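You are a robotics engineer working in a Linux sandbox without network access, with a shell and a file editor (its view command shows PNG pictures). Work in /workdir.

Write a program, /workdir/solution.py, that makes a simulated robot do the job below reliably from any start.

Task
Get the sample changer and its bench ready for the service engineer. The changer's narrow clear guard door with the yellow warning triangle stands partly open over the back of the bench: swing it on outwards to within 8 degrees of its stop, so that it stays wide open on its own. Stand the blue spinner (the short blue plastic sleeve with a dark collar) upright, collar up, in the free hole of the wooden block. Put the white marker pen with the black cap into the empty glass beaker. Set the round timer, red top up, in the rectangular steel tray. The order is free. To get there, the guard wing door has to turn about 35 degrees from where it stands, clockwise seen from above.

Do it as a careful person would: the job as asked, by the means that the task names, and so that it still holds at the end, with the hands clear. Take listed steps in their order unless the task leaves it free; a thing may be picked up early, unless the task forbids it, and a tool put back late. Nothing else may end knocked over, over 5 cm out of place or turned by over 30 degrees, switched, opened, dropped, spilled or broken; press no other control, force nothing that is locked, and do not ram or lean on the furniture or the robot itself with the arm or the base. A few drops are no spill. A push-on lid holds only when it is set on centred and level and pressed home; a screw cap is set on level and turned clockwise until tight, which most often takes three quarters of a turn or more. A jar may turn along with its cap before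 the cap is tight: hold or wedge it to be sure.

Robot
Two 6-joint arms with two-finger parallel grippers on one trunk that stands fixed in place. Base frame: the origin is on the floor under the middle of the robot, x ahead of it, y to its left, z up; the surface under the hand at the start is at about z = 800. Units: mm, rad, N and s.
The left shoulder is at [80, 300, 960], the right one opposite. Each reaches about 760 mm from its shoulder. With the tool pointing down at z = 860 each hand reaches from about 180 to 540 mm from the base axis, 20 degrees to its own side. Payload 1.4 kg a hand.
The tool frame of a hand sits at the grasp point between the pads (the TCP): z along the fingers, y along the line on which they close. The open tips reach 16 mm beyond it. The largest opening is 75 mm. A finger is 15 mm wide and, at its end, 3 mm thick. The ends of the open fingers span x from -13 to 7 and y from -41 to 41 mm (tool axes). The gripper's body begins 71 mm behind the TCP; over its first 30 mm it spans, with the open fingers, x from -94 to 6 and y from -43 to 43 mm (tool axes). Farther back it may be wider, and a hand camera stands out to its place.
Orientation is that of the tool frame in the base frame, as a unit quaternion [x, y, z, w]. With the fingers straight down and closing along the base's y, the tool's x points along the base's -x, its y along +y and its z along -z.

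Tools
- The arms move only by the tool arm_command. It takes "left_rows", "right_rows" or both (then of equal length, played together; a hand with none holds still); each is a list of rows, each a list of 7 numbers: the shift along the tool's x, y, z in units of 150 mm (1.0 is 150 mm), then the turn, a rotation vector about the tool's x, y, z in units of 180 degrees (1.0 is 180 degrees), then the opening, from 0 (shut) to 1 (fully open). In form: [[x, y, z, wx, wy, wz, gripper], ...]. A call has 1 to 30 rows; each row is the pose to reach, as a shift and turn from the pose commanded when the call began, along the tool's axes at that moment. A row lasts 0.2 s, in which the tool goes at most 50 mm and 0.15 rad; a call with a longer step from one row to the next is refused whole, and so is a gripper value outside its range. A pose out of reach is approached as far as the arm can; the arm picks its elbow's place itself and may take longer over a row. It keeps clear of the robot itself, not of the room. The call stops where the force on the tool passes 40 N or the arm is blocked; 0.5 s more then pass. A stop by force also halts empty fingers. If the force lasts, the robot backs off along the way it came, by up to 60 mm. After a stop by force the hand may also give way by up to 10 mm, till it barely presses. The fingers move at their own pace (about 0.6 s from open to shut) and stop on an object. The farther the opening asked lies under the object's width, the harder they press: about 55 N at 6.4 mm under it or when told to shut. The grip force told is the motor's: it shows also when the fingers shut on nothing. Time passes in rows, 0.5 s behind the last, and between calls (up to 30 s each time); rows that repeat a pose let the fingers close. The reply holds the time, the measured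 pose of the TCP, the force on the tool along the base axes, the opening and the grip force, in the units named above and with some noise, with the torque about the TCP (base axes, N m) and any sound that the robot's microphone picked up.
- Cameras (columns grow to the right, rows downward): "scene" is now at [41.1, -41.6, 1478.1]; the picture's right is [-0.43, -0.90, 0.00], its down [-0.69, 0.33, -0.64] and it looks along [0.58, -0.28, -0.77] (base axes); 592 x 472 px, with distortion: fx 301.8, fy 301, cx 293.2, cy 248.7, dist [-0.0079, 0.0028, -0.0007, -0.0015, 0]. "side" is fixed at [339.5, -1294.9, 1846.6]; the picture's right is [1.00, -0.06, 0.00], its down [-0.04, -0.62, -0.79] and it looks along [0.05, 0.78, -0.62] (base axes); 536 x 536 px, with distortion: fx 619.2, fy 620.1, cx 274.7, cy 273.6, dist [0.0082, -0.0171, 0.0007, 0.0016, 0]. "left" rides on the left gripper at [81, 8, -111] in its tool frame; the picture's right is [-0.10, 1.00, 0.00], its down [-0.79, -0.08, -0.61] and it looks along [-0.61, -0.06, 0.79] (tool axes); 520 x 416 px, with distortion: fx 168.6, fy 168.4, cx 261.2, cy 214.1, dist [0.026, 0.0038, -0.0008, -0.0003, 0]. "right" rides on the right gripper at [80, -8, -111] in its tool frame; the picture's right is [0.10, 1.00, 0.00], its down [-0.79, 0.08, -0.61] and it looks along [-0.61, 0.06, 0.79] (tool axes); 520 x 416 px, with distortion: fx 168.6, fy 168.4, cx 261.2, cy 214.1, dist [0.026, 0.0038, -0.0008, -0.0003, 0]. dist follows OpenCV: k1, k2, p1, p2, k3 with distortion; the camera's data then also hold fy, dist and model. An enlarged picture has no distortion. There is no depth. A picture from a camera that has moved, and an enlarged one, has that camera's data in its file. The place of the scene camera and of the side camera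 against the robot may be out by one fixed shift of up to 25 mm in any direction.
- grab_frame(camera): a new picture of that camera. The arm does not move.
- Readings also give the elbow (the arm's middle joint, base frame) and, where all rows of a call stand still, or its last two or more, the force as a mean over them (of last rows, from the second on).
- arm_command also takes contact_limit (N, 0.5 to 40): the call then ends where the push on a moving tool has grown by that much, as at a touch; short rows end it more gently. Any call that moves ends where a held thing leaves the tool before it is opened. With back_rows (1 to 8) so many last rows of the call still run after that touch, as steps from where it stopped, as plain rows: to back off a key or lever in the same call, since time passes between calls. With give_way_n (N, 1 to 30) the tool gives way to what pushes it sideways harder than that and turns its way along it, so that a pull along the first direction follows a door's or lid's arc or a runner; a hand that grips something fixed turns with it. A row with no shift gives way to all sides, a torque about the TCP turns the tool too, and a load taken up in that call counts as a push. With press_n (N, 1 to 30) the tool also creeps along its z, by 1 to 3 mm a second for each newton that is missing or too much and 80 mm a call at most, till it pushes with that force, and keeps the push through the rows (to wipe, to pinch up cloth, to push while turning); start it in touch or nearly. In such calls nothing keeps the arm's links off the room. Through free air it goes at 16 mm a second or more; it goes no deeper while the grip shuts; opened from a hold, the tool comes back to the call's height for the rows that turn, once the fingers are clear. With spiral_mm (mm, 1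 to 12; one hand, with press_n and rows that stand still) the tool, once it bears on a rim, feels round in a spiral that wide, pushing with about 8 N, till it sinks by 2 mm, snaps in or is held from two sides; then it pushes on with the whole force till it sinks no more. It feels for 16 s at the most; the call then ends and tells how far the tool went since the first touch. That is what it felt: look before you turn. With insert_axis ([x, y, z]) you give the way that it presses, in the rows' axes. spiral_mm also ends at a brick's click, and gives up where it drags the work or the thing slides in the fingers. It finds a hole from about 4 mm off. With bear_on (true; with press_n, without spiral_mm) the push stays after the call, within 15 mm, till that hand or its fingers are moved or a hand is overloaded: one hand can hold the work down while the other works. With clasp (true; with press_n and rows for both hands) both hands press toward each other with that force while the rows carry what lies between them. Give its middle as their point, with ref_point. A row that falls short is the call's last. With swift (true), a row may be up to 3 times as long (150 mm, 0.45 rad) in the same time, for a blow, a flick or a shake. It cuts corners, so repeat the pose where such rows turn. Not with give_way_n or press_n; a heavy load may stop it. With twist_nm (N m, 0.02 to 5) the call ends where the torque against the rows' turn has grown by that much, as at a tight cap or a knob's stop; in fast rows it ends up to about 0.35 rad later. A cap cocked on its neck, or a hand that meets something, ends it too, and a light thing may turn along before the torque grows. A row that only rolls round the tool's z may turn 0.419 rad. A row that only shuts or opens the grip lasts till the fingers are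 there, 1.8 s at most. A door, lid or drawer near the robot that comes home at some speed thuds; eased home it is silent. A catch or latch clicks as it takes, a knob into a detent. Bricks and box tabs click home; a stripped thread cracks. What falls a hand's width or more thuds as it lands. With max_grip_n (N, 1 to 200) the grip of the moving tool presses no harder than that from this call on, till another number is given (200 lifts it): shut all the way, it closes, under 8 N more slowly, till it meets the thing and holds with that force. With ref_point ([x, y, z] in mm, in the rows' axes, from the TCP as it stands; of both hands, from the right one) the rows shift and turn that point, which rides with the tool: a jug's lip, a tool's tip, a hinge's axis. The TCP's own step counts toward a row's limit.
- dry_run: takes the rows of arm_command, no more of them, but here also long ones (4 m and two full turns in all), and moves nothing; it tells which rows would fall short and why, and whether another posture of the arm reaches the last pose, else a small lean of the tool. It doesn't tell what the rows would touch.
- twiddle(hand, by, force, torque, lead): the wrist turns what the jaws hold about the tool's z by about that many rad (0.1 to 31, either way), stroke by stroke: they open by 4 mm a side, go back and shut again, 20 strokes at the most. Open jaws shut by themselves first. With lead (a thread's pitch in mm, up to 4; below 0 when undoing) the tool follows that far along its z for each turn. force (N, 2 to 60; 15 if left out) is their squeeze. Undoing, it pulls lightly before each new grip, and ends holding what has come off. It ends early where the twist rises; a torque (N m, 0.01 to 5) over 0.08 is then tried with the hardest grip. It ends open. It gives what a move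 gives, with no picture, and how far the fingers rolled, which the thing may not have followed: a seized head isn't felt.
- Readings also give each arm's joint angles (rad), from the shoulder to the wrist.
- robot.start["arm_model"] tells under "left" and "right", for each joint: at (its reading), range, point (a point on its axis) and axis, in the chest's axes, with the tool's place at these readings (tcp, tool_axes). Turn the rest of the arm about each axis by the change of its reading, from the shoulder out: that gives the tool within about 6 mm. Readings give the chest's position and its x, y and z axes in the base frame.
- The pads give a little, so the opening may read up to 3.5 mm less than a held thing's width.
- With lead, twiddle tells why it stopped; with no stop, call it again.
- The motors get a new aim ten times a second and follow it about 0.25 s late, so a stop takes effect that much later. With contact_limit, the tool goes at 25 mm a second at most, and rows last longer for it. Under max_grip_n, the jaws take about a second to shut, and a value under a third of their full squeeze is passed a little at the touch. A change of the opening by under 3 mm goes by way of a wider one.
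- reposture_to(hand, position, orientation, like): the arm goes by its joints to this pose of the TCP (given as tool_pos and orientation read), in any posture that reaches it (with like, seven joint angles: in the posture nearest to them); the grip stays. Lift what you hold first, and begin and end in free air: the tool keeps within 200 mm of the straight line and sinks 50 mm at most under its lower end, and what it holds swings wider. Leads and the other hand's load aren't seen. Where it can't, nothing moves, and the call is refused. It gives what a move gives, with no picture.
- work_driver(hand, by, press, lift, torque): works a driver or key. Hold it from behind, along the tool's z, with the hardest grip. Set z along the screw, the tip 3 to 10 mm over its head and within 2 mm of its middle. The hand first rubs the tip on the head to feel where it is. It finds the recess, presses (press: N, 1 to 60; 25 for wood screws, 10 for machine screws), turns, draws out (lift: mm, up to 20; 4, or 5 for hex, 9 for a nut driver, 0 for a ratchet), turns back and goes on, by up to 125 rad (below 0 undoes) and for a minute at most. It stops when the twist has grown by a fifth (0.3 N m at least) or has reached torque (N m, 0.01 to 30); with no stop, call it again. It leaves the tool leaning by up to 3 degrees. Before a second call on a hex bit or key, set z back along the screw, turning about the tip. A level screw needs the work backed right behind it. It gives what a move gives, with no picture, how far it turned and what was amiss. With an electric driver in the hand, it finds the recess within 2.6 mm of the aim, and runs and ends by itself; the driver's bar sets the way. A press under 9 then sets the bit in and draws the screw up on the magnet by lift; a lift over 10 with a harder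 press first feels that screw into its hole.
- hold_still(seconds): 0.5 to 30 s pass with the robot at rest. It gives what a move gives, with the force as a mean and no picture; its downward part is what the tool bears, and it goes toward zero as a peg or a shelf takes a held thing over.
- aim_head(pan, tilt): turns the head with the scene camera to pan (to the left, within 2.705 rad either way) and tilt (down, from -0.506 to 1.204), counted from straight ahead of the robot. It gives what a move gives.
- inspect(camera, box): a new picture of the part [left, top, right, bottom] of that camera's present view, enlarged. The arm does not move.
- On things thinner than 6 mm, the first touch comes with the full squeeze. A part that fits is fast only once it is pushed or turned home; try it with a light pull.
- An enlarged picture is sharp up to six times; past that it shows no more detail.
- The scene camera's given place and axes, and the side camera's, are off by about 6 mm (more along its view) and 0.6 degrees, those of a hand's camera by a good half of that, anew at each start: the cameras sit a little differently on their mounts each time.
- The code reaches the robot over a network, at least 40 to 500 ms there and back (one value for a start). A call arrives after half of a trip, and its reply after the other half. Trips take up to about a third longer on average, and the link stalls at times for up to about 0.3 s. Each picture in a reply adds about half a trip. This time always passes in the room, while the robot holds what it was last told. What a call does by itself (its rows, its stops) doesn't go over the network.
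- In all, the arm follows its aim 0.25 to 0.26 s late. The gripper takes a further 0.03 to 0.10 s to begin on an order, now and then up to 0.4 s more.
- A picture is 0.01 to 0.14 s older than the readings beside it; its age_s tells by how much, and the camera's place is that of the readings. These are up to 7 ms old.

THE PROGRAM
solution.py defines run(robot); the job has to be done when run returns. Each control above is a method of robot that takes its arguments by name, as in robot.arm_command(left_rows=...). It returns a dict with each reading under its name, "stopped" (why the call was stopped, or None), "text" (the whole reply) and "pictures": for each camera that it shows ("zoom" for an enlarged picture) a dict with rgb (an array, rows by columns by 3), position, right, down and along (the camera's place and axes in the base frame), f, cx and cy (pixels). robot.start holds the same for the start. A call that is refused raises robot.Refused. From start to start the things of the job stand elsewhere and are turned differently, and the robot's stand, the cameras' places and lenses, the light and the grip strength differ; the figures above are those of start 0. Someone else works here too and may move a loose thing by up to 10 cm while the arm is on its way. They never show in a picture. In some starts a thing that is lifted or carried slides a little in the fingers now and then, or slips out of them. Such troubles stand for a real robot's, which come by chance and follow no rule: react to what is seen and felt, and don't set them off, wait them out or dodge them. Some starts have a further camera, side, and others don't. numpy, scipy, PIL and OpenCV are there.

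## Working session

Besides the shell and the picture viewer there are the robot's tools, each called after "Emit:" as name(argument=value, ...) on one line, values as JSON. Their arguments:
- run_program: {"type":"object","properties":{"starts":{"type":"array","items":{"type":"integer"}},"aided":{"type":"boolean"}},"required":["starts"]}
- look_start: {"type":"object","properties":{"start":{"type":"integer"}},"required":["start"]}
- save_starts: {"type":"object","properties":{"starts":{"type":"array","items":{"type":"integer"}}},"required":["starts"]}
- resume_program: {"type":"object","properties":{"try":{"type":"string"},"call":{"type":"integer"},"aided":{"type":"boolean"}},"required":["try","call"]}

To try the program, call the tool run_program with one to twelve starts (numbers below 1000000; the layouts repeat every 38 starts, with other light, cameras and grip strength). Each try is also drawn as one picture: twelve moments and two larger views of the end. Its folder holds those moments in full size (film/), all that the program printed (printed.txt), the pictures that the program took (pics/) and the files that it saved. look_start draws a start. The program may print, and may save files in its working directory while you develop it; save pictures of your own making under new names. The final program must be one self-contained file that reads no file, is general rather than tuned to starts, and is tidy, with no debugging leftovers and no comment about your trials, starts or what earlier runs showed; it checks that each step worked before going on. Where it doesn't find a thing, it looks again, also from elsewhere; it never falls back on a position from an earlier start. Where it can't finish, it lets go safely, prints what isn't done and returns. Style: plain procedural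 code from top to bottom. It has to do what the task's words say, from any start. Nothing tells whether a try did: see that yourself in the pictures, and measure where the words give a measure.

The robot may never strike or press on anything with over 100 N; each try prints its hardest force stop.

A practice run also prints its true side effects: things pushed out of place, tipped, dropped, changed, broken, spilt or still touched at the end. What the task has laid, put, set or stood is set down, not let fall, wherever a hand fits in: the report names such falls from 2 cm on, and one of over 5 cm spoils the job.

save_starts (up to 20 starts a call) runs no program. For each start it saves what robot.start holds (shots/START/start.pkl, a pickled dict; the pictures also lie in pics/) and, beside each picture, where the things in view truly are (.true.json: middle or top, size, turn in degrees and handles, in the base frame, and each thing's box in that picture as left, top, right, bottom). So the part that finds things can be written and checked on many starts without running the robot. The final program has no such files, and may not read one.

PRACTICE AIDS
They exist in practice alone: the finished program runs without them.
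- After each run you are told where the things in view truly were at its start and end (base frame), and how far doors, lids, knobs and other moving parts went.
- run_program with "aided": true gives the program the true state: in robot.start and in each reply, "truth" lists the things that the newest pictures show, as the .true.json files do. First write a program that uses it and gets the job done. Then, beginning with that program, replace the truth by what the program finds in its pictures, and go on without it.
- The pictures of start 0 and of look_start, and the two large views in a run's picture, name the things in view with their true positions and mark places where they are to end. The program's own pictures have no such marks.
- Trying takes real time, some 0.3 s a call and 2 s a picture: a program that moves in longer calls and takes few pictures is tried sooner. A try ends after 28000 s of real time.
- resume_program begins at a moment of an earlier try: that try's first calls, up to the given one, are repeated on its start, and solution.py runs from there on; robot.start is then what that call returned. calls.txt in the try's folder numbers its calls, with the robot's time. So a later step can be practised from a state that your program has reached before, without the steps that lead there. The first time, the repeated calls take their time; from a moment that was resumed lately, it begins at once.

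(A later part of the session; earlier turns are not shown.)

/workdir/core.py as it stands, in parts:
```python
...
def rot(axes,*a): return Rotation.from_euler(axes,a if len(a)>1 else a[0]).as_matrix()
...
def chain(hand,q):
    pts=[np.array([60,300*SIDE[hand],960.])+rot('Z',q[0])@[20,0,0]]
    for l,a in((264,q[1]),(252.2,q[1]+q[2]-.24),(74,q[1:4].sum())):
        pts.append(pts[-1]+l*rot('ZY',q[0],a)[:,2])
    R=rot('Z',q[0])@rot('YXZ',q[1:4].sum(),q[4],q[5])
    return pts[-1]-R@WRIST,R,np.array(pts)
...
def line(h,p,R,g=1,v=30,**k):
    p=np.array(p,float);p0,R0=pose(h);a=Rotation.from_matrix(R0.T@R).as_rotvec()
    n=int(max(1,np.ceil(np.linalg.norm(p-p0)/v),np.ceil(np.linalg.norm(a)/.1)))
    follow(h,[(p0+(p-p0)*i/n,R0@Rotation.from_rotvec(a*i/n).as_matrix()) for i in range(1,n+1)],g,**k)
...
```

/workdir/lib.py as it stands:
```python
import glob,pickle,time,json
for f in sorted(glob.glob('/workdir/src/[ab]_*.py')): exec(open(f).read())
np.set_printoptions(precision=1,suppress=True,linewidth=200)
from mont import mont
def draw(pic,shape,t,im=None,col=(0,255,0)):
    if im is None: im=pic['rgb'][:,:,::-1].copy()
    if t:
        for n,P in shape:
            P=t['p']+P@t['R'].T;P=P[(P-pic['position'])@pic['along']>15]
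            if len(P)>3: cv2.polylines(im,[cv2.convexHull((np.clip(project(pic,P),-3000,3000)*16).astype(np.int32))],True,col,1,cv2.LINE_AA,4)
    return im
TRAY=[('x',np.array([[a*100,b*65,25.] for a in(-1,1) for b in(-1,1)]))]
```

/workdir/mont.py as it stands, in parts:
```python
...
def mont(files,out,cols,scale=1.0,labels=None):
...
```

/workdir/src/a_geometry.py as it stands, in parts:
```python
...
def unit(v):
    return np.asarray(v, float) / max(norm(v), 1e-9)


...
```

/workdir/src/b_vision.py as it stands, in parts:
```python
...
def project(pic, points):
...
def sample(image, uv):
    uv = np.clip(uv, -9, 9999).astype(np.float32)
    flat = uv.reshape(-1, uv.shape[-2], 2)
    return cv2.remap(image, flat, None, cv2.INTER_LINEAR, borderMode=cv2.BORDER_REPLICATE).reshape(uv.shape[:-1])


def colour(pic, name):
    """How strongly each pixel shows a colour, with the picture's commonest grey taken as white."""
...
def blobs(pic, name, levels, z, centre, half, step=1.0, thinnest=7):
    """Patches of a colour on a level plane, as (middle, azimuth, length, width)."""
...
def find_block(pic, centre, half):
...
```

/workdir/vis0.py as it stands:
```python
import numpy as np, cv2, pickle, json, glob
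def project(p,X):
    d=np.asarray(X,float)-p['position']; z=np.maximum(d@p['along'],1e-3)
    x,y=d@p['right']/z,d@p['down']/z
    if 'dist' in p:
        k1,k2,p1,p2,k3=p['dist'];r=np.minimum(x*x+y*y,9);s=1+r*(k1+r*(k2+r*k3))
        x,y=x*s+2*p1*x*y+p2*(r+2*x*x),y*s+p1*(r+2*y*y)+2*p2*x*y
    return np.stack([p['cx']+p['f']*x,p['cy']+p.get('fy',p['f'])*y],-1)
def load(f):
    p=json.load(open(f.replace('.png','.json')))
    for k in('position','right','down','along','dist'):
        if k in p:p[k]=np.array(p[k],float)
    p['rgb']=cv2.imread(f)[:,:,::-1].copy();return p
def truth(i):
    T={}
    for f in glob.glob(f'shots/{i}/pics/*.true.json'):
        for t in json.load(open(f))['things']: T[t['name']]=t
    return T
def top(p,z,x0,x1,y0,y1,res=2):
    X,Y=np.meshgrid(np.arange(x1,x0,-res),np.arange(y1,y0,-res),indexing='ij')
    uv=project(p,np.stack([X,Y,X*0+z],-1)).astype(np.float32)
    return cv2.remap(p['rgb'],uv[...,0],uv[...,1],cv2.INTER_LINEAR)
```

```bash
cd /workdir; cat solution.py; cat e4.py | head -80; cat t8.py; cat t9.py; nproc; ls shots/0 shots/0/pics; cat shots/0/pics/*scene.true.json | head -c 5000
```

```text
import numpy as np, cv2, pickle
from scipy.spatial.transform import Rotation
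UP=np.array([0.,0,1]); SIDE={'left':1,'right':-1}
WRIST=np.array([-44.,0,-166.6])
LOW=np.array([-2.4,-1.53,.04,-1.53,-1.53,-2.05]);HIGH=np.array([2.4,2.05,3.05,1.53,1.53,2.05])
def rot(axes,*a): return Rotation.from_euler(axes,a if len(a)>1 else a[0]).as_matrix()
def tool(az,tilt=0): return rot('ZY',az+np.pi,np.pi+tilt)
def joints(hand,p,R):
    w=p+R@WRIST-[60,300*SIDE[hand],960]
    pan=np.arctan2(w[1],w[0])
    pitch,side,roll=Rotation.from_matrix(rot('Z',-pan)@R).as_euler('YXZ')
    pitch%=2*np.pi
    r,z=np.hypot(w[0],w[1])-20-74*np.sin(pitch),w[2]-74*np.cos(pitch)
    c=(r*r+z*z-264**2-252.2**2)/(2*264*252.2)
    bend=np.arccos(np.clip(c,-1,1))
    sh=np.arctan2(r,z)-np.arctan2(252.2*np.sin(bend),264+252.2*np.cos(bend))
    q=np.array([pan,sh,bend+.24,pitch-sh-bend-.24,side,roll])
    return q,min((q-LOW).min(),(HIGH-q).min(),bend-.25)
def chain(hand,q):
    pts=[np.array([60,300*SIDE[hand],960.])+rot('Z',q[0])@[20,0,0]]
    for l,a in((264,q[1]),(252.2,q[1]+q[2]-.24),(74,q[1:4].sum())):
        pts.append(pts[-1]+l*rot('ZY',q[0],a)[:,2])
    R=rot('Z',q[0])@rot('YXZ',q[1:4].sum(),q[4],q[5])
    return pts[-1]-R@WRIST,R,np.array(pts)
S={}
def pose(h): r=S['r'];return np.array(r[h+'_tool_pos']),Rotation.from_quat(r[h+'_orientation']).as_matrix()
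def follow(h,path,g,**k):
    for i in range(0,len(path),25):
        p0,R0=pose(h)
        rows=[[*(R0.T@(p-p0)/150),*(Rotation.from_matrix(R0.T@R).as_rotvec()/np.pi),g] for p,R in path[i:i+25]]
        S['r']=S['robot'].arm_command(**{h+'_rows':rows},**k)
        if S['r']['stopped']: print('STOP',S['r']['stopped']);break
def line(h,p,R,g=1,v=30,**k):
    p=np.array(p,float);p0,R0=pose(h);a=Rotation.from_matrix(R0.T@R).as_rotvec()
    n=int(max(1,np.ceil(np.linalg.norm(p-p0)/v),np.ceil(np.linalg.norm(a)/.1)))
    follow(h,[(p0+(p-p0)*i/n,R0@Rotation.from_rotvec(a*i/n).as_matrix()) for i in range(1,n+1)],g,**k)
def swing(h,q1,g=1):
    q0=joints(h,*pose(h))[0];q1=np.array(q1)
    P=[chain(h,q0+(q1-q0)*t)[:2] for t in np.linspace(0,1,21)]
    n=int(np.ceil(20*max(max(np.linalg.norm(a[0]-b[0])/33,Rotation.from_matrix(a[1].T@b[1]).magnitude()/.1) for a,b in zip(P,P[1:]))))
    follow(h,[chain(h,q0+(q1-q0)*i/n)[:2] for i in range(1,n+1)],g)
def project(p,X):
    d=np.asarray(X,float)-p['position']; z=np.maximum(d@p['along'],1e-3)
    return np.stack([p['cx']+p['f']*(d@p['right'])/z,p['cy']+p['f']*(d@p['down'])/z],-1)
def zoom(cam,p,X,r):
    u,v=project(p,X);h=r*p['f']/((np.array(X)-p['position'])@p['along']);H,W=p['rgb'].shape[:2]
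    h=min(h,W/2-1);k=h*H/W;u=np.clip(u,h,W-h);v=np.clip(v,k,H-k)
    return S['robot'].inspect(camera=cam,box=[u-h,v-k,u+h,v+k])['pictures']['zoom']
def grab(cam): return S['robot'].grab_frame(camera=cam)['pictures'][cam]
def run(robot):
    S['r']=robot.start;S['robot']=robot
    for h in SIDE:
        p,R=pose(h)
        for d in([0,0,30],[30,0,0],[20,0,20],[0,0,5],[0,30*SIDE[h],0]):
            print(h,d,robot.dry_run(**{h+'_rows':[[*(R.T@d/150),0,0,0,1]]})['text'])
    p,R=pose('right');line('right',p+[0,0,110],R);t=S['r']['text'].split('\n');print([l for l in t if not l.startswith(('left_','chest'))],S['r'].keys())
    line('right',p+[70,0,80],R);t=S['r']['text'].split('\n');print([l for l in t if not l.startswith(('left_','chest'))])
    print(robot.dry_run(right_rows=[[0,0,0,0,0,0,1]]))
def run(robot):
    S['r']=robot.start;S['robot']=robot
    for h in SIDE:
        p,R=pose(h)
        for d in([0,0,30],[30,0,0],[20,0,20],[0,0,5],[0,30*SIDE[h],0]):
            print(h,d,robot.dry_run(**{h+'_rows':[[*(R.T@d/150),0,0,0,1]]})['text'])
    p,R=pose('right');line('right',p+[0,0,110],R);t=S['r']['text'].split('\n');print([l for l in t if not l.startswith(('left_','chest'))],S['r'].keys())
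    line('right',p+[70,0,80],R);t=S['r']['text'].split('\n');print([l for l in t if not l.startswith(('left_','chest'))])
    print(robot.dry_run(right_rows=[[0,0,0,0,0,0,1]]))
from lib import *
from scipy.optimize import least_squares
def totool(p,t,R):
    q=dict(p);q['position']=R.T@(p['position']-t)
    for k in('right','down','along'):q[k]=R.T@p[k]
    return q
Q=[]
for h in SIDE:
    for i in range(38):
        s=pickle.load(open(f'shots/{i}/start.pkl','rb'))
        q=totool(s['pictures'][h],np.array(s[h+'_tool_pos']),Rotation.from_quat(s[h+'_orientation']).as_matrix());q['maps']={'dark':colour(q,'dark')};Q.append(q)
def model(g): return [("dark",np.array([[g[0],g[1],16],[g[0],g[2],16],[g[3],g[4],10],[-42,g[5],-20],[7,g[6],-45]])*[1,s,1]) for s in(-1,1)]
g=np.array([6,38,40,-8,37.5,37.5,59.])
for it in range(6):
    M=model(g);F=[fit([q],M,{'p':np.zeros(3),'R':np.eye(3)},5,0,reach=7) for q in Q]
    P=np.array([f['p'] for f in F]);print(g,np.median(P,0),P.std(0),np.mean([f['score'] for f in F]).round(2)*100,round(min(f['score'] for f in F),2));P=P-np.median(P,0)
    E=[]
    for q,p in zip(Q,P):
        for k,(n,pts) in enumerate(M):
            X,N=silhouette(q,pts+p,50);uv=project(q,X);o,good=edge_offsets(q,'dark',uv,N,5)
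            good&=X[:,2]>-38+p[2]
            E.append((q,p,k,(uv+o[:,None]*N)[good]))
    def res(g):
        M=model(g);r=[]
        for q,p,k,e in E[::3]:
            uv=project(q,M[k][1]+p);h=uv[cv2.convexHull(uv.astype(np.float32),returnPoints=False)[:,0]]
            d=np.roll(h,-1,0)-h;n=np.c_[d[:,1],-d[:,0]];n/=np.linalg.norm(n,axis=1)[:,None]
            r.append((e@n.T-(h*n).sum(1)).max(1))
        return np.concatenate(r)
    g=least_squares(res,g,loss='cauchy',f_scale=.6,max_nfev=10).x
from lib import *
o=[]
for i in (0,13,32,28,7):
    D,T=pickle.load(open(f'runs/006_start{i}/d.pkl','rb'))
    for k,p in D.items(): p['camera']='scene'
    p=D['scene2'];b=find_block(p,[500,0],[200,450]);tb=np.array(T['free spinner block hole']['top'])+[0,90,-6];print(b['p']-tb)
    p=D['door'];p['position']=p['position']-(b['p']-tb)
    piv=np.array(T['guard wing door']['pivot']);R=rot('Z',np.radians(-119))
    im=cv2.resize(p['rgb'][:,:,::-1],None,fx=2,fy=2,interpolation=cv2.INTER_CUBIC)
    def ln(a,b,c): 
        u=(project(p,piv+np.array([a,b],float)@R.T)*2+.5)*16;cv2.line(im,*[tuple(x) for x in u.astype(int).tolist()],c,1,cv2.LINE_AA,4)
    for z in(900,950): ln([0,0,z],[250,0,z],(0,255,0))
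    for s in(0,100,200,250): ln([s,0,900],[s,0,1000],(0,0,255))
    u,v=(project(p,piv+R@[120,0,950])*2).astype(int);o.append(im[v-190:v+190,u-200:u+200])
    m=colour(p,'yellow')>.2;n,l,st,c=cv2.connectedComponentsWithStats(cv2.dilate(m.astype(np.uint8),np.ones((5,5))));k=1+np.argmin(np.linalg.norm(c[1:]-[u/2,v/2],axis=1))
    d=p['along']+p['right']*(c[k,0]-p['cx'])/p['f']+p['down']*(c[k,1]-p['cy'])/p['f'];O=R.T@(p['position']-piv);d=R.T@d
    print(i,'triangle on planes',[O+d*(w-O[1])/d[1] for w in(0,5,10)],st[k])
mont(o,'v/m.png',5,1)
2
shots/0:
pics
start.pkl

shots/0/pics:
000_left.json
000_left.png
000_left.true.json
000_right.json
000_right.png
000_right.true.json
000_scene.json
000_scene.png
000_scene.true.json
000_side.json
000_side.png
000_side.true.json
{"time_s": 0.0, "things": [{"name": "guard wing door", "centre": [761.0, -158.0, 1194.0], "handles": [[713.0, -236.0, 1200.0]], "moves": "turns", "axis": [0.0, 0.0, -1.0], "pivot": [816.0, -50.0, 0.0], "now": 65.0, "shut_open": [0.0, 100.0], "box": [124, -1, 262, 202]}, {"name": "spare spinner", "centre": [313.0, -99.0, 811.0], "size": [25.0, 25.0, 74.0], "yaw": -90.0, "tilt": 85, "foot_top_z": [793.0, 829.0], "box": [258, 331, 278, 364]}, {"name": "free spinner block hole", "top": [520.0, -190.0, 806.0], "size": [19.0, 19.0], "yaw": -90.0}, {"name": "marker pen", "centre": [270.0, 20.0, 809.0], "size": [135.0, 20.0, 18.0], "yaw": -90.0, "tilt": 0, "foot_top_z": [800.0, 818.0], "box": [187, 371, 253, 409]}, {"name": "lab beaker", "centre": [349.0, 115.0, 847.0], "size": [75.0, 71.0, 95.0], "yaw": -71.0, "tilt": 0, "foot_top_z": [800.0, 895.0], "box": [133, 341, 186, 391]}, {"name": "kitchen timer", "centre": [208.0, -227.0, 817.0], "size": [62.0, 62.0, 34.0], "yaw": -7.0, "tilt": 0, "foot_top_z": [800.0, 834.0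], "box": [326, 361, 354, 382]}, {"name": "parts tray", "centre": [309.0, -534.0, 812.0], "size": [200.0, 130.0, 25.0], "yaw": -70.0, "tilt": 0, "foot_top_z": [800.0, 825.0], "box": [381, 267, 465, 307]}, {"name": "filled red-capped tube", "centre": [505.0, 276.0, 895.0], "size": [5.0, 5.0, 178.0], "yaw": -90.0, "tilt": 0, "foot_top_z": [806.0, 984.0], "box": [34, 304, 49, 314]}, {"name": "filled blue-capped tube", "centre": [505.0, 244.0, 895.0], "size": [5.0, 5.0, 178.0], "yaw": -90.0, "tilt": 0, "foot_top_z": [806.0, 984.0], "box": [53, 297, 86, 324]}, {"name": "depth gauge", "centre": [530.0, -310.0, 865.0], "size": [72.0, 72.0, 131.0], "yaw": -90.0, "tilt": 0, "foot_top_z": [800.0, 931.0], "box": [295, 215, 320, 260]}, {"name": "filled green-capped tube", "centre": [505.0, 212.0, 895.0], "size": [5.0, 5.0, 178.0], "yaw": -90.0, "tilt": 0, "foot_top_z": [806.0, 984.0], "box": [71, 293, 102, 319]}, {"name": "tube cap", "centre": [505.0, 276.0, 982.0], "size": [9.0, 9.0, 9.0], "yaw": -90.0, "tilt": 0, "foot_top_z": [978.0, 987.0], "box": [28, 300, 36, 306]}, {"name": "tube cap", "centre": [505.0, 244.0, 982.0], "size": [9.0, 9.0, 9.0], "yaw": -90.0, "tilt": 0, "foot_top_z": [978.0, 987.0], "box": [48, 293, 55, 299]}, {"name": "filled yellow-capped tube", "centre": [505.0, 180.0, 895.0], "size": [5.0, 5.0, 178.0], "yaw": -90.0, "tilt": 0, "foot_top_z": [806.0, 984.0], "box": [89, 287, 117, 313]}, {"name": "tube rack", "centre": [505.0, 180.0, 835.0], "size": [243.0, 51.0, 70.0], "yaw": -90.0, "tilt": 0, "foot_top_z": [800.0, 870.0], "box": [54, 284, 182, 357]}, {"name": "tube cap", "centre": [505.0, 212.0, 982.0], "size": [9.0, 9.0, 9.0], "yaw": -90.0, "tilt": 0, "foot_top_z": [978.0, 987.0], "box": [66, 287, 73, 293]}]}
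```

View /workdir/start0/pics/000_scene.png

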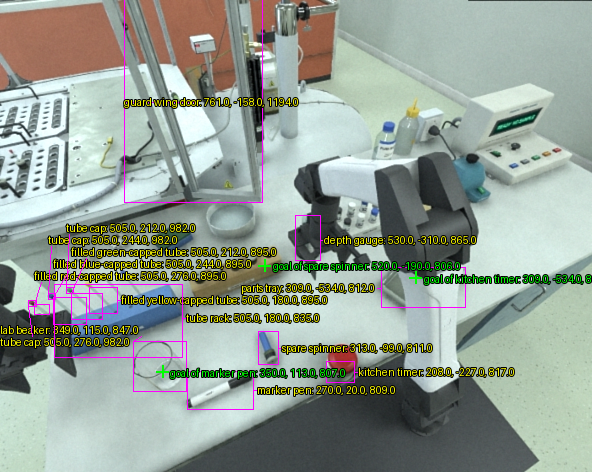

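View /workdir/start0/pics/000_side.png

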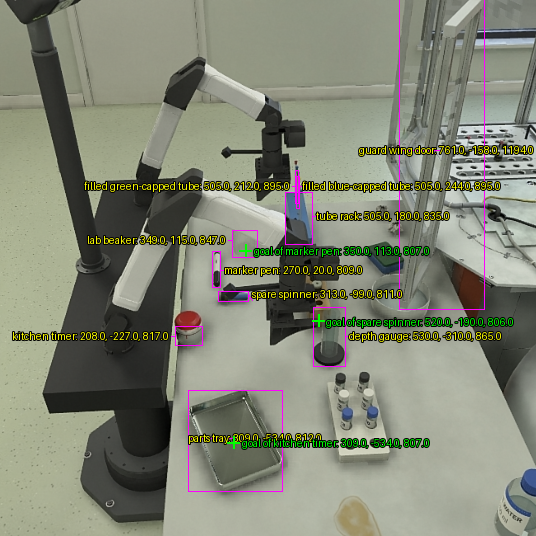

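```bash
cd /workdir; cat > tab2.py <<'E'
from vis0 import *
L=[]
for i in range(38):
    T=truth(i)
    g=lambda n,k='centre': T[n][k] if n in T else None
    piv=g('guard wing door','pivot')
    d=dict(i=i,piv=piv,spin=g('spare spinner'),pen=g('marker pen'),beaker=g('lab beaker'),timer=g('kitchen timer'),tray=g('parts tray'),trayyaw=g('parts tray','yaw'),hole=g('free spinner block hole','top'),sy=g('spare spinner','yaw'),py=g('marker pen','yaw'))
    L.append(d)
    f=lambda v: '   None   ' if v is None else '%4d,%5d'%(v[0],v[1])
    print('%2d'%i,'piv',f(piv),'spin',f(d['spin']),'pen',f(d['pen']),'bk',f(d['beaker']),'tm',f(d['timer']),'tray',f(d['tray']),d['trayyaw'],d['sy'],d['py'])
pickle.dump(L,open('layouts.pkl','wb'))
T=truth(2)
for k,v in T.items(): print(k,v.get('centre'),v.get('size'),v.get('foot_top_z'))
E
python3 tab2.py
```

```text
 0 piv  816,  -50 spin  313,  -99 pen  270,   20 bk  349,  115 tm  208, -227 tray  309, -534 -70.0 -90.0 -90.0
 1 piv  866,    0 spin  363,  -49 pen  320,   70 bk  436,   35 tm  286, -157 tray  350, -435 31.0 -90.0 -90.0
 2 piv  816,  100 spin  313,   51 pen  270,  170 bk  410,  252 tm  265, -117 tray  388, -343 -55.0 -90.0 -90.0
 3 piv  816,    0 spin  313,  -49 pen  270,   70 bk  406,  -32 tm  301, -197 tray  366, -524 23.0 -90.0 -90.0
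 4 piv  816,  200 spin  313,  151 pen  270,  270 bk  360,  240 tm  374,   32 tray  352, -257 74.0 -90.0 -90.0
 5 piv  816,  100 spin  313,   51 pen  270,  170 bk  409,  155 tm  269, -162 tray  293, -340 -82.0 -90.0 -90.0
 6 piv  816,    0 spin  313,  -49 pen  270,   70 bk  431,   14 tm  257, -138 tray  354, -366 96.0 -90.0 -90.0
 7 piv  816,  200 spin  313,  151 pen  270,  270 bk  414,  306 tm  336,   22 tray  373, -228 132.0 -90.0 -90.0
 8 piv  816,    0 spin  313,  -49 pen  270,   70 bk  420,   12 tm  308, -198 tray  364, -428 75.0 -90.0 -90.0
 9 piv  816,    0 spin  313,  -49 pen  270,   70 bk  401,  185 tm  384, -171 tray  321, -365 -46.0 -90.0 -90.0
10 piv  816,    0 spin  313,  -49 pen  270,   70 bk  365,  135 tm  335, -133 tray  324, -501 108.0 -90.0 -90.0
11 piv  816,  200 spin  313,  151 pen  270,  270 bk  390,  257 tm  378,   15 tray  346, -314 10.0 -90.0 -90.0
12 piv  816,    0 spin  313,  -49 pen  270,   70 bk  408,   65 tm  256, -134 tray  333, -510 -11.0 -90.0 -90.0
13 piv  866,    0 spin  363,  -49 pen  320,   70 bk  482,   11 tm  398, -161 tray  350, -448 -110.0 -90.0 -90.0
14 piv  816,    0 spin  313,  -49 pen  270,   70 bk  354,  191 tm  332, -189 tray  267, -404 66.0 -90.0 -90.0
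15 piv  866,    0 spin  363,  -49 pen  320,   70 bk  409,   53 tm  409, -190 tray  358, -435 -149.0 -90.0 -90.0
16 piv  816,  100 spin  313,   51 pen  270,  170 bk  363,  212 tm  300,  -72 tray  382, -361 -85.0 -90.0 -90.0
17 piv  816,    0 spin  313,  -49 pen  270,   70 bk  351,  220 tm  238, -116 tray  314, -457 119.0 -90.0 -90.0
18 piv  816,    0 spin  313,  -49 pen  270,   70 bk  390,  218 tm  221, -164 tray  298, -459 -81.0 -90.0 -90.0
19 piv  816,  100 spin  313,   51 pen  270,  170 bk  431,  141 tm  215, -214 tray  377, -316 7.0 -90.0 -90.0
20 piv  816,  200 spin  313,  151 pen  270,  270 bk  393,  295 tm  378,   75 tray  341, -100 86.0 -90.0 -90.0
21 piv  816,    0 spin  313,  -49 pen  270,   70 bk  385,  107 tm  210, -140 tray  361, -363 26.0 -90.0 -90.0
22 piv  816,  200 spin  313,  151 pen  270,  270 bk  422,  194 tm  373,  -66 tray  334, -306 21.0 -90.0 -90.0
23 piv  866,    0 spin  363,  -49 pen  320,   70 bk  451,  103 tm  406, -275 tray  358, -471 -68.0 -90.0 -90.0
24 piv  866,    0 spin  363,  -49 pen  320,   70 bk  470,  -14 tm  370, -203 tray  347, -473 46.0 -90.0 -90.0
25 piv  866,  -50 spin  363,  -99 pen  320,   20 bk  445,   63 tm  294, -180 tray  406, -542 89.0 -90.0 -90.0
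26 piv  816,  200 spin  313,  151 pen  270,  270 bk  412,  276 tm  350,   55 tray  322, -223 -110.0 -90.0 -90.0
27 piv  816,  200 spin  313,  151 pen  270,  270 bk  416,  184 tm  385,   11 tray  375, -223 -22.0 -90.0 -90.0
28 piv  816,  100 spin  313,   51 pen  270,  170 bk  394,  305 tm  374, -153 tray  280, -340 35.0 -90.0 -90.0
29 piv  866,  -50 spin  363,  -99 pen  320,   20 bk  419,  124 tm  403, -219 tray  336, -424 -54.0 -90.0 -90.0
30 piv  816,    0 spin  313,  -49 pen  270,   70 bk  399,   68 tm  391, -132 tray  332, -386 58.0 -90.0 -90.0
31 piv  816,  100 spin  313,   51 pen  270,  170 bk  358,  143 tm  226, -182 tray  349, -407 -102.0 -90.0 -90.0
32 piv  866,  -50 spin  363,  -99 pen  320,   20 bk  465,  -74 tm  386, -261 tray  366, -498 -92.0 -90.0 -90.0
33 piv  866,    0 spin  363,  -49 pen  320,   70 bk  466,  220 tm  325, -119 tray  320, -419 157.0 -90.0 -90.0
34 piv  816,    0 spin  313,  -49 pen  270,   70 bk  416,  -36 tm  372, -210 tray  373, -452 -92.0 -90.0 -90.0
35 piv  816,    0 spin  313,  -49 pen  270,   70 bk  388,  222 tm  319, -142 tray  295, -424 107.0 -90.0 -90.0
36 piv  816,    0 spin  313,  -49 pen  270,   70 bk  341,  149 tm  401, -199 tray  344, -438 40.0 -90.0 -90.0
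37 piv  816,  100 spin  313,   51 pen  270,  170 bk  412,  205 tm  237, -225 tray  425, -332 -91.0 -90.0 -90.0
guard wing door [761.0, -8.0, 1194.0] None None
spare spinner [313.0, 51.0, 811.0] [25.0, 25.0, 74.0] [793.0, 829.0]
free spinner block hole None [19.0, 19.0] None
marker pen [270.0, 170.0, 809.0] [135.0, 20.0, 18.0] [800.0, 818.0]
lab beaker [410.0, 252.0, 847.0] [75.0, 71.0, 95.0] [800.0, 895.0]
kitchen timer [265.0, -117.0, 817.0] [62.0, 62.0, 34.0] [800.0, 834.0]
parts tray [388.0, -343.0, 812.0] [200.0, 130.0, 25.0] [800.0, 825.0]
empty blue-capped tube [505.0, 266.0, 895.0] [5.0, 5.0, 178.0] [806.0, 984.0]
filled yellow-capped tube [505.0, 330.0, 895.0] [5.0, 5.0, 178.0] [806.0, 984.0]
tube rack [505.0, 330.0, 835.0] [243.0, 51.0, 70.0] [800.0, 870.0]
filled green-capped tube [505.0, 362.0, 895.0] [5.0, 5.0, 178.0] [806.0, 984.0]
vial cap [535.0, -332.0, 861.0] [21.0, 21.0, 12.0] [855.0, 867.0]
filled blue-capped tube [505.0, 394.0, 895.0] [5.0, 5.0, 178.0] [806.0, 984.0]
sample vial [535.0, -286.0, 834.0] [21.0, 21.0, 60.0] [804.0, 864.0]
tube cap [505.0, 266.0, 982.0] [9.0, 9.0, 9.0] [978.0, 987.0]
```

```bash
cd /workdir; cat > t10.py <<'E'
from lib import *
o=[]
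for i in (0,7,32):
    D,T=pickle.load(open(f'runs/006_start{i}/d.pkl','rb'))
    for k in ('scene2','door'):
        o.append(D[k]['rgb'][:,:,::-1].copy())
    print(i,D['scene2']['position'],D['scene2']['along'],D['scene2']['f'])
mont(o,'v/m.png',2,1)
E
python3 t10.py; cat mont.py
```

```text
0 [  67.3  -11.5 1507.5] [ 0.8 -0.1 -0.6] 301.8
7 [  67.1  -11.5 1507.2] [ 0.8 -0.1 -0.6] 246.5
32 [  67.2  -11.2 1507.3] [ 0.8 -0.1 -0.6] 234.6
import sys,cv2,numpy as np
def mont(files,out,cols,scale=1.0,labels=None):
    ims=[cv2.imread(f) if isinstance(f,str) else f for f in files]
    ims=[cv2.resize(i,None,fx=scale,fy=scale,interpolation=cv2.INTER_AREA if scale<1 else cv2.INTER_CUBIC) for i in ims]
    h=max(i.shape[0] for i in ims);w=max(i.shape[1] for i in ims)
    rows=(len(ims)+cols-1)//cols
    M=np.zeros((rows*h,cols*w,3),np.uint8)
    for k,i in enumerate(ims):
        i=i.copy()
        if labels: cv2.putText(i,str(labels[k]),(4,16),cv2.FONT_HERSHEY_SIMPLEX,0.55,(0,255,255),2)
        M[k//cols*h:k//cols*h+i.shape[0],k%cols*w:k%cols*w+i.shape[1]]=i
    cv2.imwrite(out,M)
if __name__=='__main__':
    mont(sys.argv[4:],sys.argv[1],int(sys.argv[2]),float(sys.argv[3]),[f.split('/')[-1][:-4] for f in sys.argv[4:]])
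```

View /workdir/v/m.png

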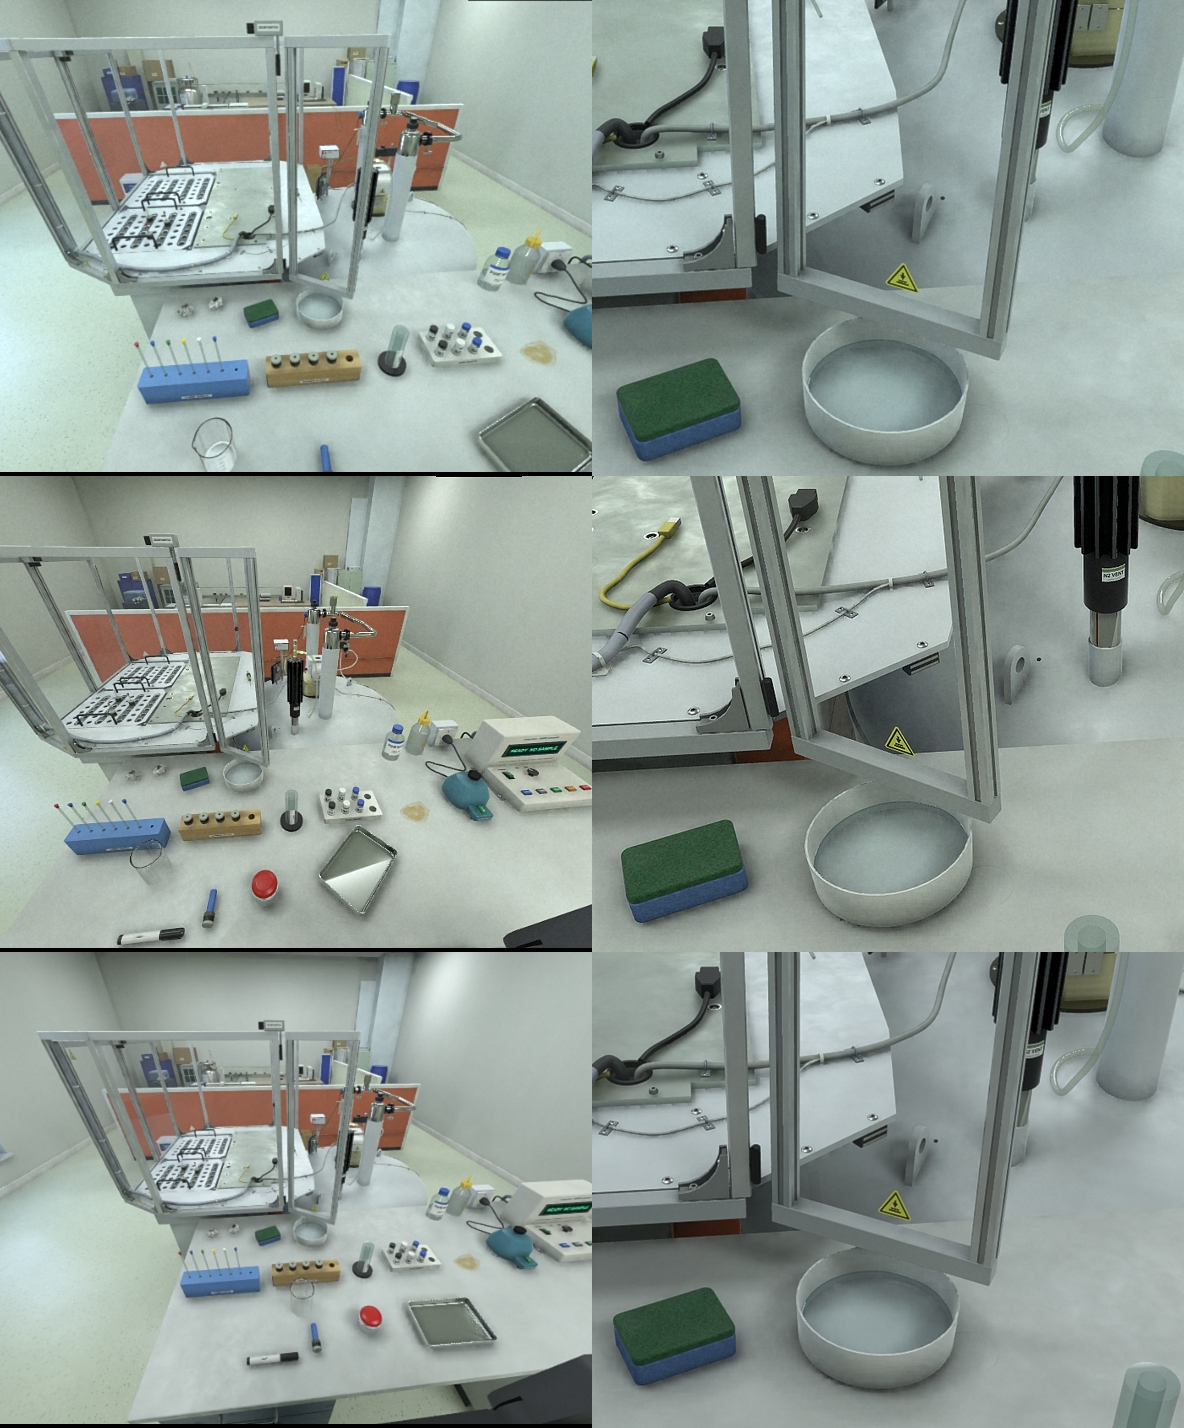

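```bash
cd /workdir; cat > t11.py <<'E'
from lib import *
from scipy.optimize import minimize
P=[]
for i in (0,13,32,28,7,36):
    D,T=pickle.load(open(f'runs/006_start{i}/d.pkl','rb'))
    for k,p in D.items(): p['camera']='scene'
    p=D['scene2'];b=find_block(p,[500,0],[200,450]);tb=np.array(T['free spinner block hole']['top'])+[0,90,-6]
    p=D['door'];p['position']=p['position']-(b['p']-tb)
    P.append((p,np.array(T['guard wing door']['pivot'])))
R=rot('Z',np.radians(-119))
def lines(g):
    w0,w1,z0,z1,s0,s1,s2,s3=g
    return [([s3+5,w0,z0],[s1,w0,z0]),([s3+5,w0,z1],[s0,w0,z1]),([s3+15,w1,z1],[s0-15,w1,z1]),([s0,w0,z1],[s0,w0,1050]),([s1,w0,z1],[s1,w0,1050]),([s1,w1,z0],[s1,w1,1050]),([s2,w0,z0],[s2,w0,1050]),([s3,w1,z1],[s3,w1,1050])]
g=np.array([-10,10,878,898,203,223,5,25.])
o=[]
for p,piv in P:
    im=cv2.resize(p['rgb'][:,:,::-1],None,fx=2,fy=2,interpolation=cv2.INTER_CUBIC)
    for a,b in lines(g):
        u=(project(p,piv+np.array([a,b],float)@R.T)*2+.5)*16;cv2.line(im,*[tuple(x) for x in u.astype(int).tolist()],(0,0,255),1,cv2.LINE_AA,4)
    u,v=(project(p,piv+R@[120,0,950])*2).astype(int);o.append(im[v-190:v+230,u-270:u+270])
mont(o,'v/m.png',3,.9)
E
python3 t11.py
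```

```text
(no output)
```

View /workdir/v/m.png

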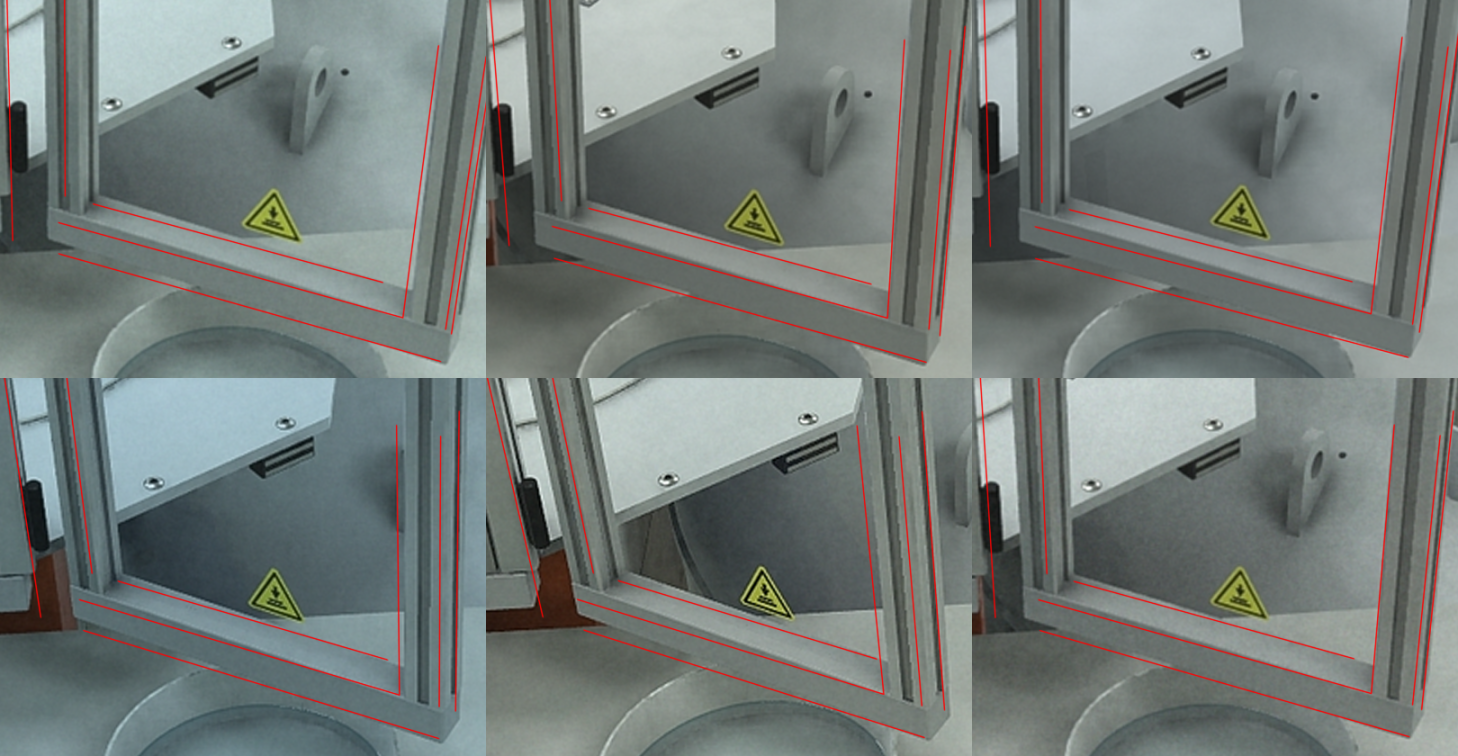

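```bash
cd /workdir; cat > t12.py <<'E'
exec(open('t11.py').read().split("R=rot")[0])
def strength(p,piv,R,a,b,kind):
    X=piv+np.linspace(a,b,30)@R.T;uv=project(p,X);d=unit(uv[-1]-uv[0]);n=np.array([-d[1],d[0]])
    L=colour(p,'light')
    f=lambda k: sample(L,uv+k*n)
    if kind=='e': return np.sqrt(np.abs(f(.8)-f(-.8))+1e-3).mean()
    return np.sqrt(np.maximum(np.minimum(f(3),f(-3))-f(0),0)+1e-3).mean()
def lines(g):
    w0,z0,z1,s0,s1,s2=g[1:];w1=w0+s1-s0;h=(s1-s0)/2
    return [([s2,w0,z0],[s1,w0,z0],'e'),([s2,w0,z1],[s0,w0,z1],'e'),([s2+30,w1,z1],[s0-25,w1,z1],'e'),([s0,w0,z1],[s0,w0,1050],'e'),([s0+h,w0,z1],[s0+h,w0,1050],'l'),([s1,w1,z0],[s1,w1,1050],'e'),([s2+h,w0,z1],[s2+h,w0,1050],'l'),([s2,w0,z0],[s2,w0,1050],'e')]
def cost(g,off): 
    R=rot('Z',np.radians(g[0]))
    return -sum(strength(p,piv+[*o,0],R,*l) for (p,piv),o in zip(P,off) for l in lines(g))
rng=np.random.default_rng(0);best=None
off=np.zeros((6,2))
from scipy.optimize import differential_evolution
r=differential_evolution(cost,[(-127,-116),(-12,20),(870,890),(890,910),(195,210),(215,232),(10,35)],args=(off,),maxiter=40,popsize=12,seed=0,tol=1e-4)
g=r.x;print(g,r.fun)
R=rot('Z',np.radians(g[0]));o=[]
for p,piv in P:
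    im=cv2.resize(p['rgb'][:,:,::-1],None,fx=2,fy=2,interpolation=cv2.INTER_CUBIC)
    for a,b,k in lines(g):
        u=(project(p,piv+np.array([a,b],float)@R.T)*2+.5)*16;cv2.line(im,*[tuple(x) for x in u.astype(int).tolist()],(0,0,255),1,cv2.LINE_AA,4)
    u,v=(project(p,piv+R@[120,0,950])*2).astype(int);o.append(im[v-190:v+230,u-270:u+270])
    print([(R.T@(m-piv),round(l),round(w)) for m,a,l,w in blobs(p,'yellow',(.12,),923,piv+R@[120,0,0],120)])
mont(o,'v/m.png',3,.9)
E
time python3 t12.py
```

```text
[-122.2    5.9  872.5  893.1  203.2  221.4   13.4] -12.834761619567871
[(array([131.7,  12.8, 923. ]), 32, 22)]
[(array([129.2,  11.1, 923. ]), 34, 21)]
[(array([129.1,  14.6, 923. ]), 35, 22)]
[(array([131.3,  11.1, 923. ]), 33, 18)]
[(array([131. ,  12.2, 923. ]), 33, 16)]
[(array([129.5,  11.2, 923. ]), 32, 21)]
real	0m15.677s
user	0m15.298s
sys	0m0.284s
```

View /workdir/v/m.png

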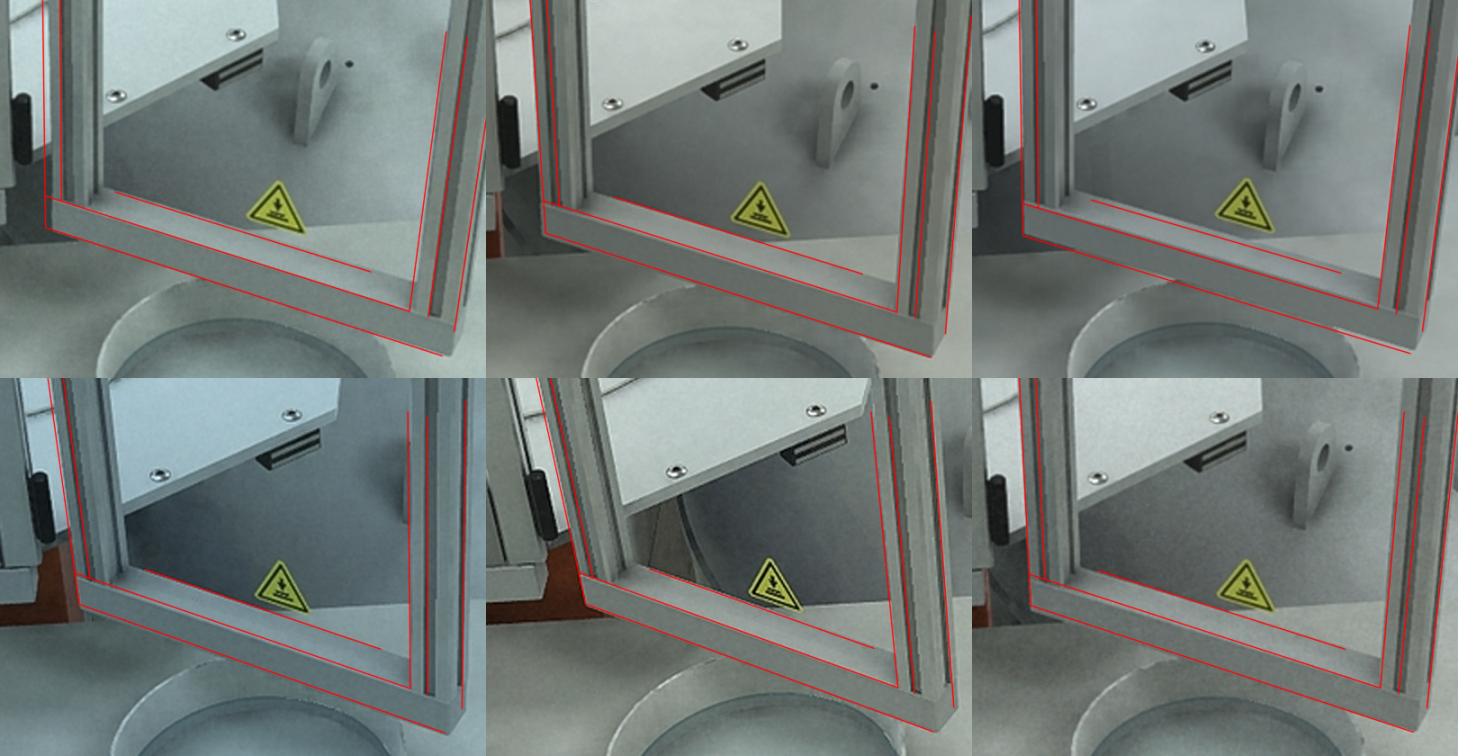

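```bash
cd /workdir; cat e3.py; cat > t13.py <<'E'
from core import *
np.set_printoptions(precision=2,suppress=True,linewidth=200)
seen=set()
for i in range(38):
    s=pickle.load(open(f'shots/{i}/start.pkl','rb'))
    k=tuple(np.round(np.array(s['left_tool_pos'])/15).astype(int))
    if k in seen: continue
    seen.add(k);print(i,s['left_tool_pos'],s['right_tool_pos'],s['left_joint angles'],s['left_opening'],list(s['pictures']))
print(chain('right',np.array([-.3,-.3,1.7,1.2,0,0])))
print(s['pictures']['left'].keys())
E
python3 t13.py; ls runs/006_start0 runs/006_start0/pics | head -30; head -5 runs/006_start0/calls.txt; df -h /workdir | tail -1
```

```text
def run(robot):
    S['r']=robot.start;S['robot']=robot;D={};T={}
    def g(cam):
        r=robot.grab_frame(camera=cam)
        for t in r['truth']: T[t['name']]=t
        return r['pictures'][cam]
    for t in robot.start['truth']: T[t['name']]=t
    for h in SIDE:
        p,R=pose(h);line(h,p+[0,0,110],R)
        swing(h,[SIDE[h]*.3,-.3,1.7,1.2,0,0]);swing(h,[SIDE[h]*1.7,-.3,1.7,1.2,0,0])
    robot.aim_head(pan=-.15,tilt=.92);p=D['scene']=g('scene')
    C=lambda n:np.array(T[n].get('centre',T[n].get('top')),float)
    for n,r in(('lab beaker',130),('parts tray',190),('marker pen',130),('spare spinner',100),('kitchen timer',110)): D[n]=zoom('scene',p,C(n),r)
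    D['block']=zoom('scene',p,C('free spinner block hole')+[0,90,30],170)
    robot.aim_head(pan=-.1,tilt=.6);p=D['scene2']=g('scene')
    D['door']=zoom('scene',p,C('guard wing door')-[20,0,210],240)
    b=C('lab beaker');az=np.arctan2(b[1]-300,b[0]-60)
    swing('left',[.3,-.3,1.7,1.2,0,0])
    t=b+[0,0,185];R=tool(az+np.pi,-.85);swing('left',joints('left',t,R)[0]);line('left',t,R)
    p=D['hbeaker']=g('left');D['hbeakerz']=zoom('left',p,b+[0,0,48],110)
    swing('left',[.3,-.3,1.7,1.2,0,0]);swing('left',[1.7,-.3,1.7,1.2,0,0])
    swing('right',[-.3,-.3,1.7,1.2,0,0])
    b=C('parts tray');az=np.arctan2(b[1]+300,b[0]-60)
    t=b+[0,0,80];R=tool(az+np.pi,0);swing('right',joints('right',t+[0,0,90],R)[0]);line('right',t,R);line('right',t,R)
    D['htray']=g('right')
    line('right',t+[0,0,90],R)
    b=C('free spinner block hole');az=np.arctan2(b[1]+300,b[0]-60)+.1
    t=b+[0,0,135];R=tool(az+np.pi,-1.05);swing('right',joints('right',t+[0,0,60],R)[0]);line('right',t,R);line('right',t,R)
    p=D['hblock']=g('right');D['hblockz']=zoom('right',p,b+[0,40,40],130);D['hholez']=zoom('right',p,b+[0,0,65],55)
    pickle.dump((D,T),open('d.pkl','wb'))
0 [396.8, 300.2, 885.0] [398.3, -297.3, 884.2] [0.003, 0.466, 0.0, 1.627, 1.049, 1.58, -0.005] 74.9 ['scene', 'right', 'left', 'side']
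1 [398.0, 299.6, 884.7] [396.3, -302.8, 884.3] [0.005, 0.466, 0.0, 1.63, 1.04, 1.576, -0.005] 75.0 ['scene', 'right', 'left', 'side']
4 [301.6, 245.8, 885.2] [397.3, -303.0, 884.5] [0.19, 0.131, 0.0, 2.068, 0.93, 1.576, 0.19] 74.9 ['scene', 'right', 'left', 'side']
7 [305.6, 302.4, 884.4] [396.4, -299.4, 884.3] [-0.003, 0.14, 0.0, 2.065, 0.937, 1.578, -0.007] 74.9 ['scene', 'right', 'left', 'side']
28 [249.2, 312.8, 880.9] [237.6, -312.9, 869.8] [-0.005, -0.899, 0.0, 2.847, 0.476, 1.569, -0.284] 74.9 ['scene', 'right', 'left', 'side']
(array([ 307.94, -376.7 , 1084.07]), array([[-0.82,  0.3 ,  0.49],
       [ 0.25,  0.96, -0.15],
       [-0.52,  0.  , -0.86]]), array([[  79.11, -305.91,  960.  ],
       [   4.57, -282.85, 1212.21],
       [ 225.46, -351.18, 1312.92],
       [ 261.91, -362.46, 1249.51]]))
dict_keys(['position', 'right', 'down', 'along', 'f', 'cx', 'cy', 'fy', 'dist', 'model', 'age_s', 'rgb'])
runs/006_start0:
calls.txt
d.pkl
film
film.png
pics
printed.txt
solution.py

runs/006_start0/pics:
000_left.json
000_left.png
000_right.json
000_right.png
000_scene.json
000_scene.png
000_side.json
000_side.png
010_scene.json
010_scene.png
011_zoom.json
011_zoom.png
012_zoom.json
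012_zoom.png
013_zoom.json
013_zoom.png
014_zoom.json
014_zoom.png
015_zoom.json
015_zoom.png
1 1.4 s arm_command
2 3.4 s arm_command
3 7.0 s arm_command
4 8.4 s arm_command
5 10.4 s arm_command
/dev/vda        252G  1.7G   80G   3% /
```

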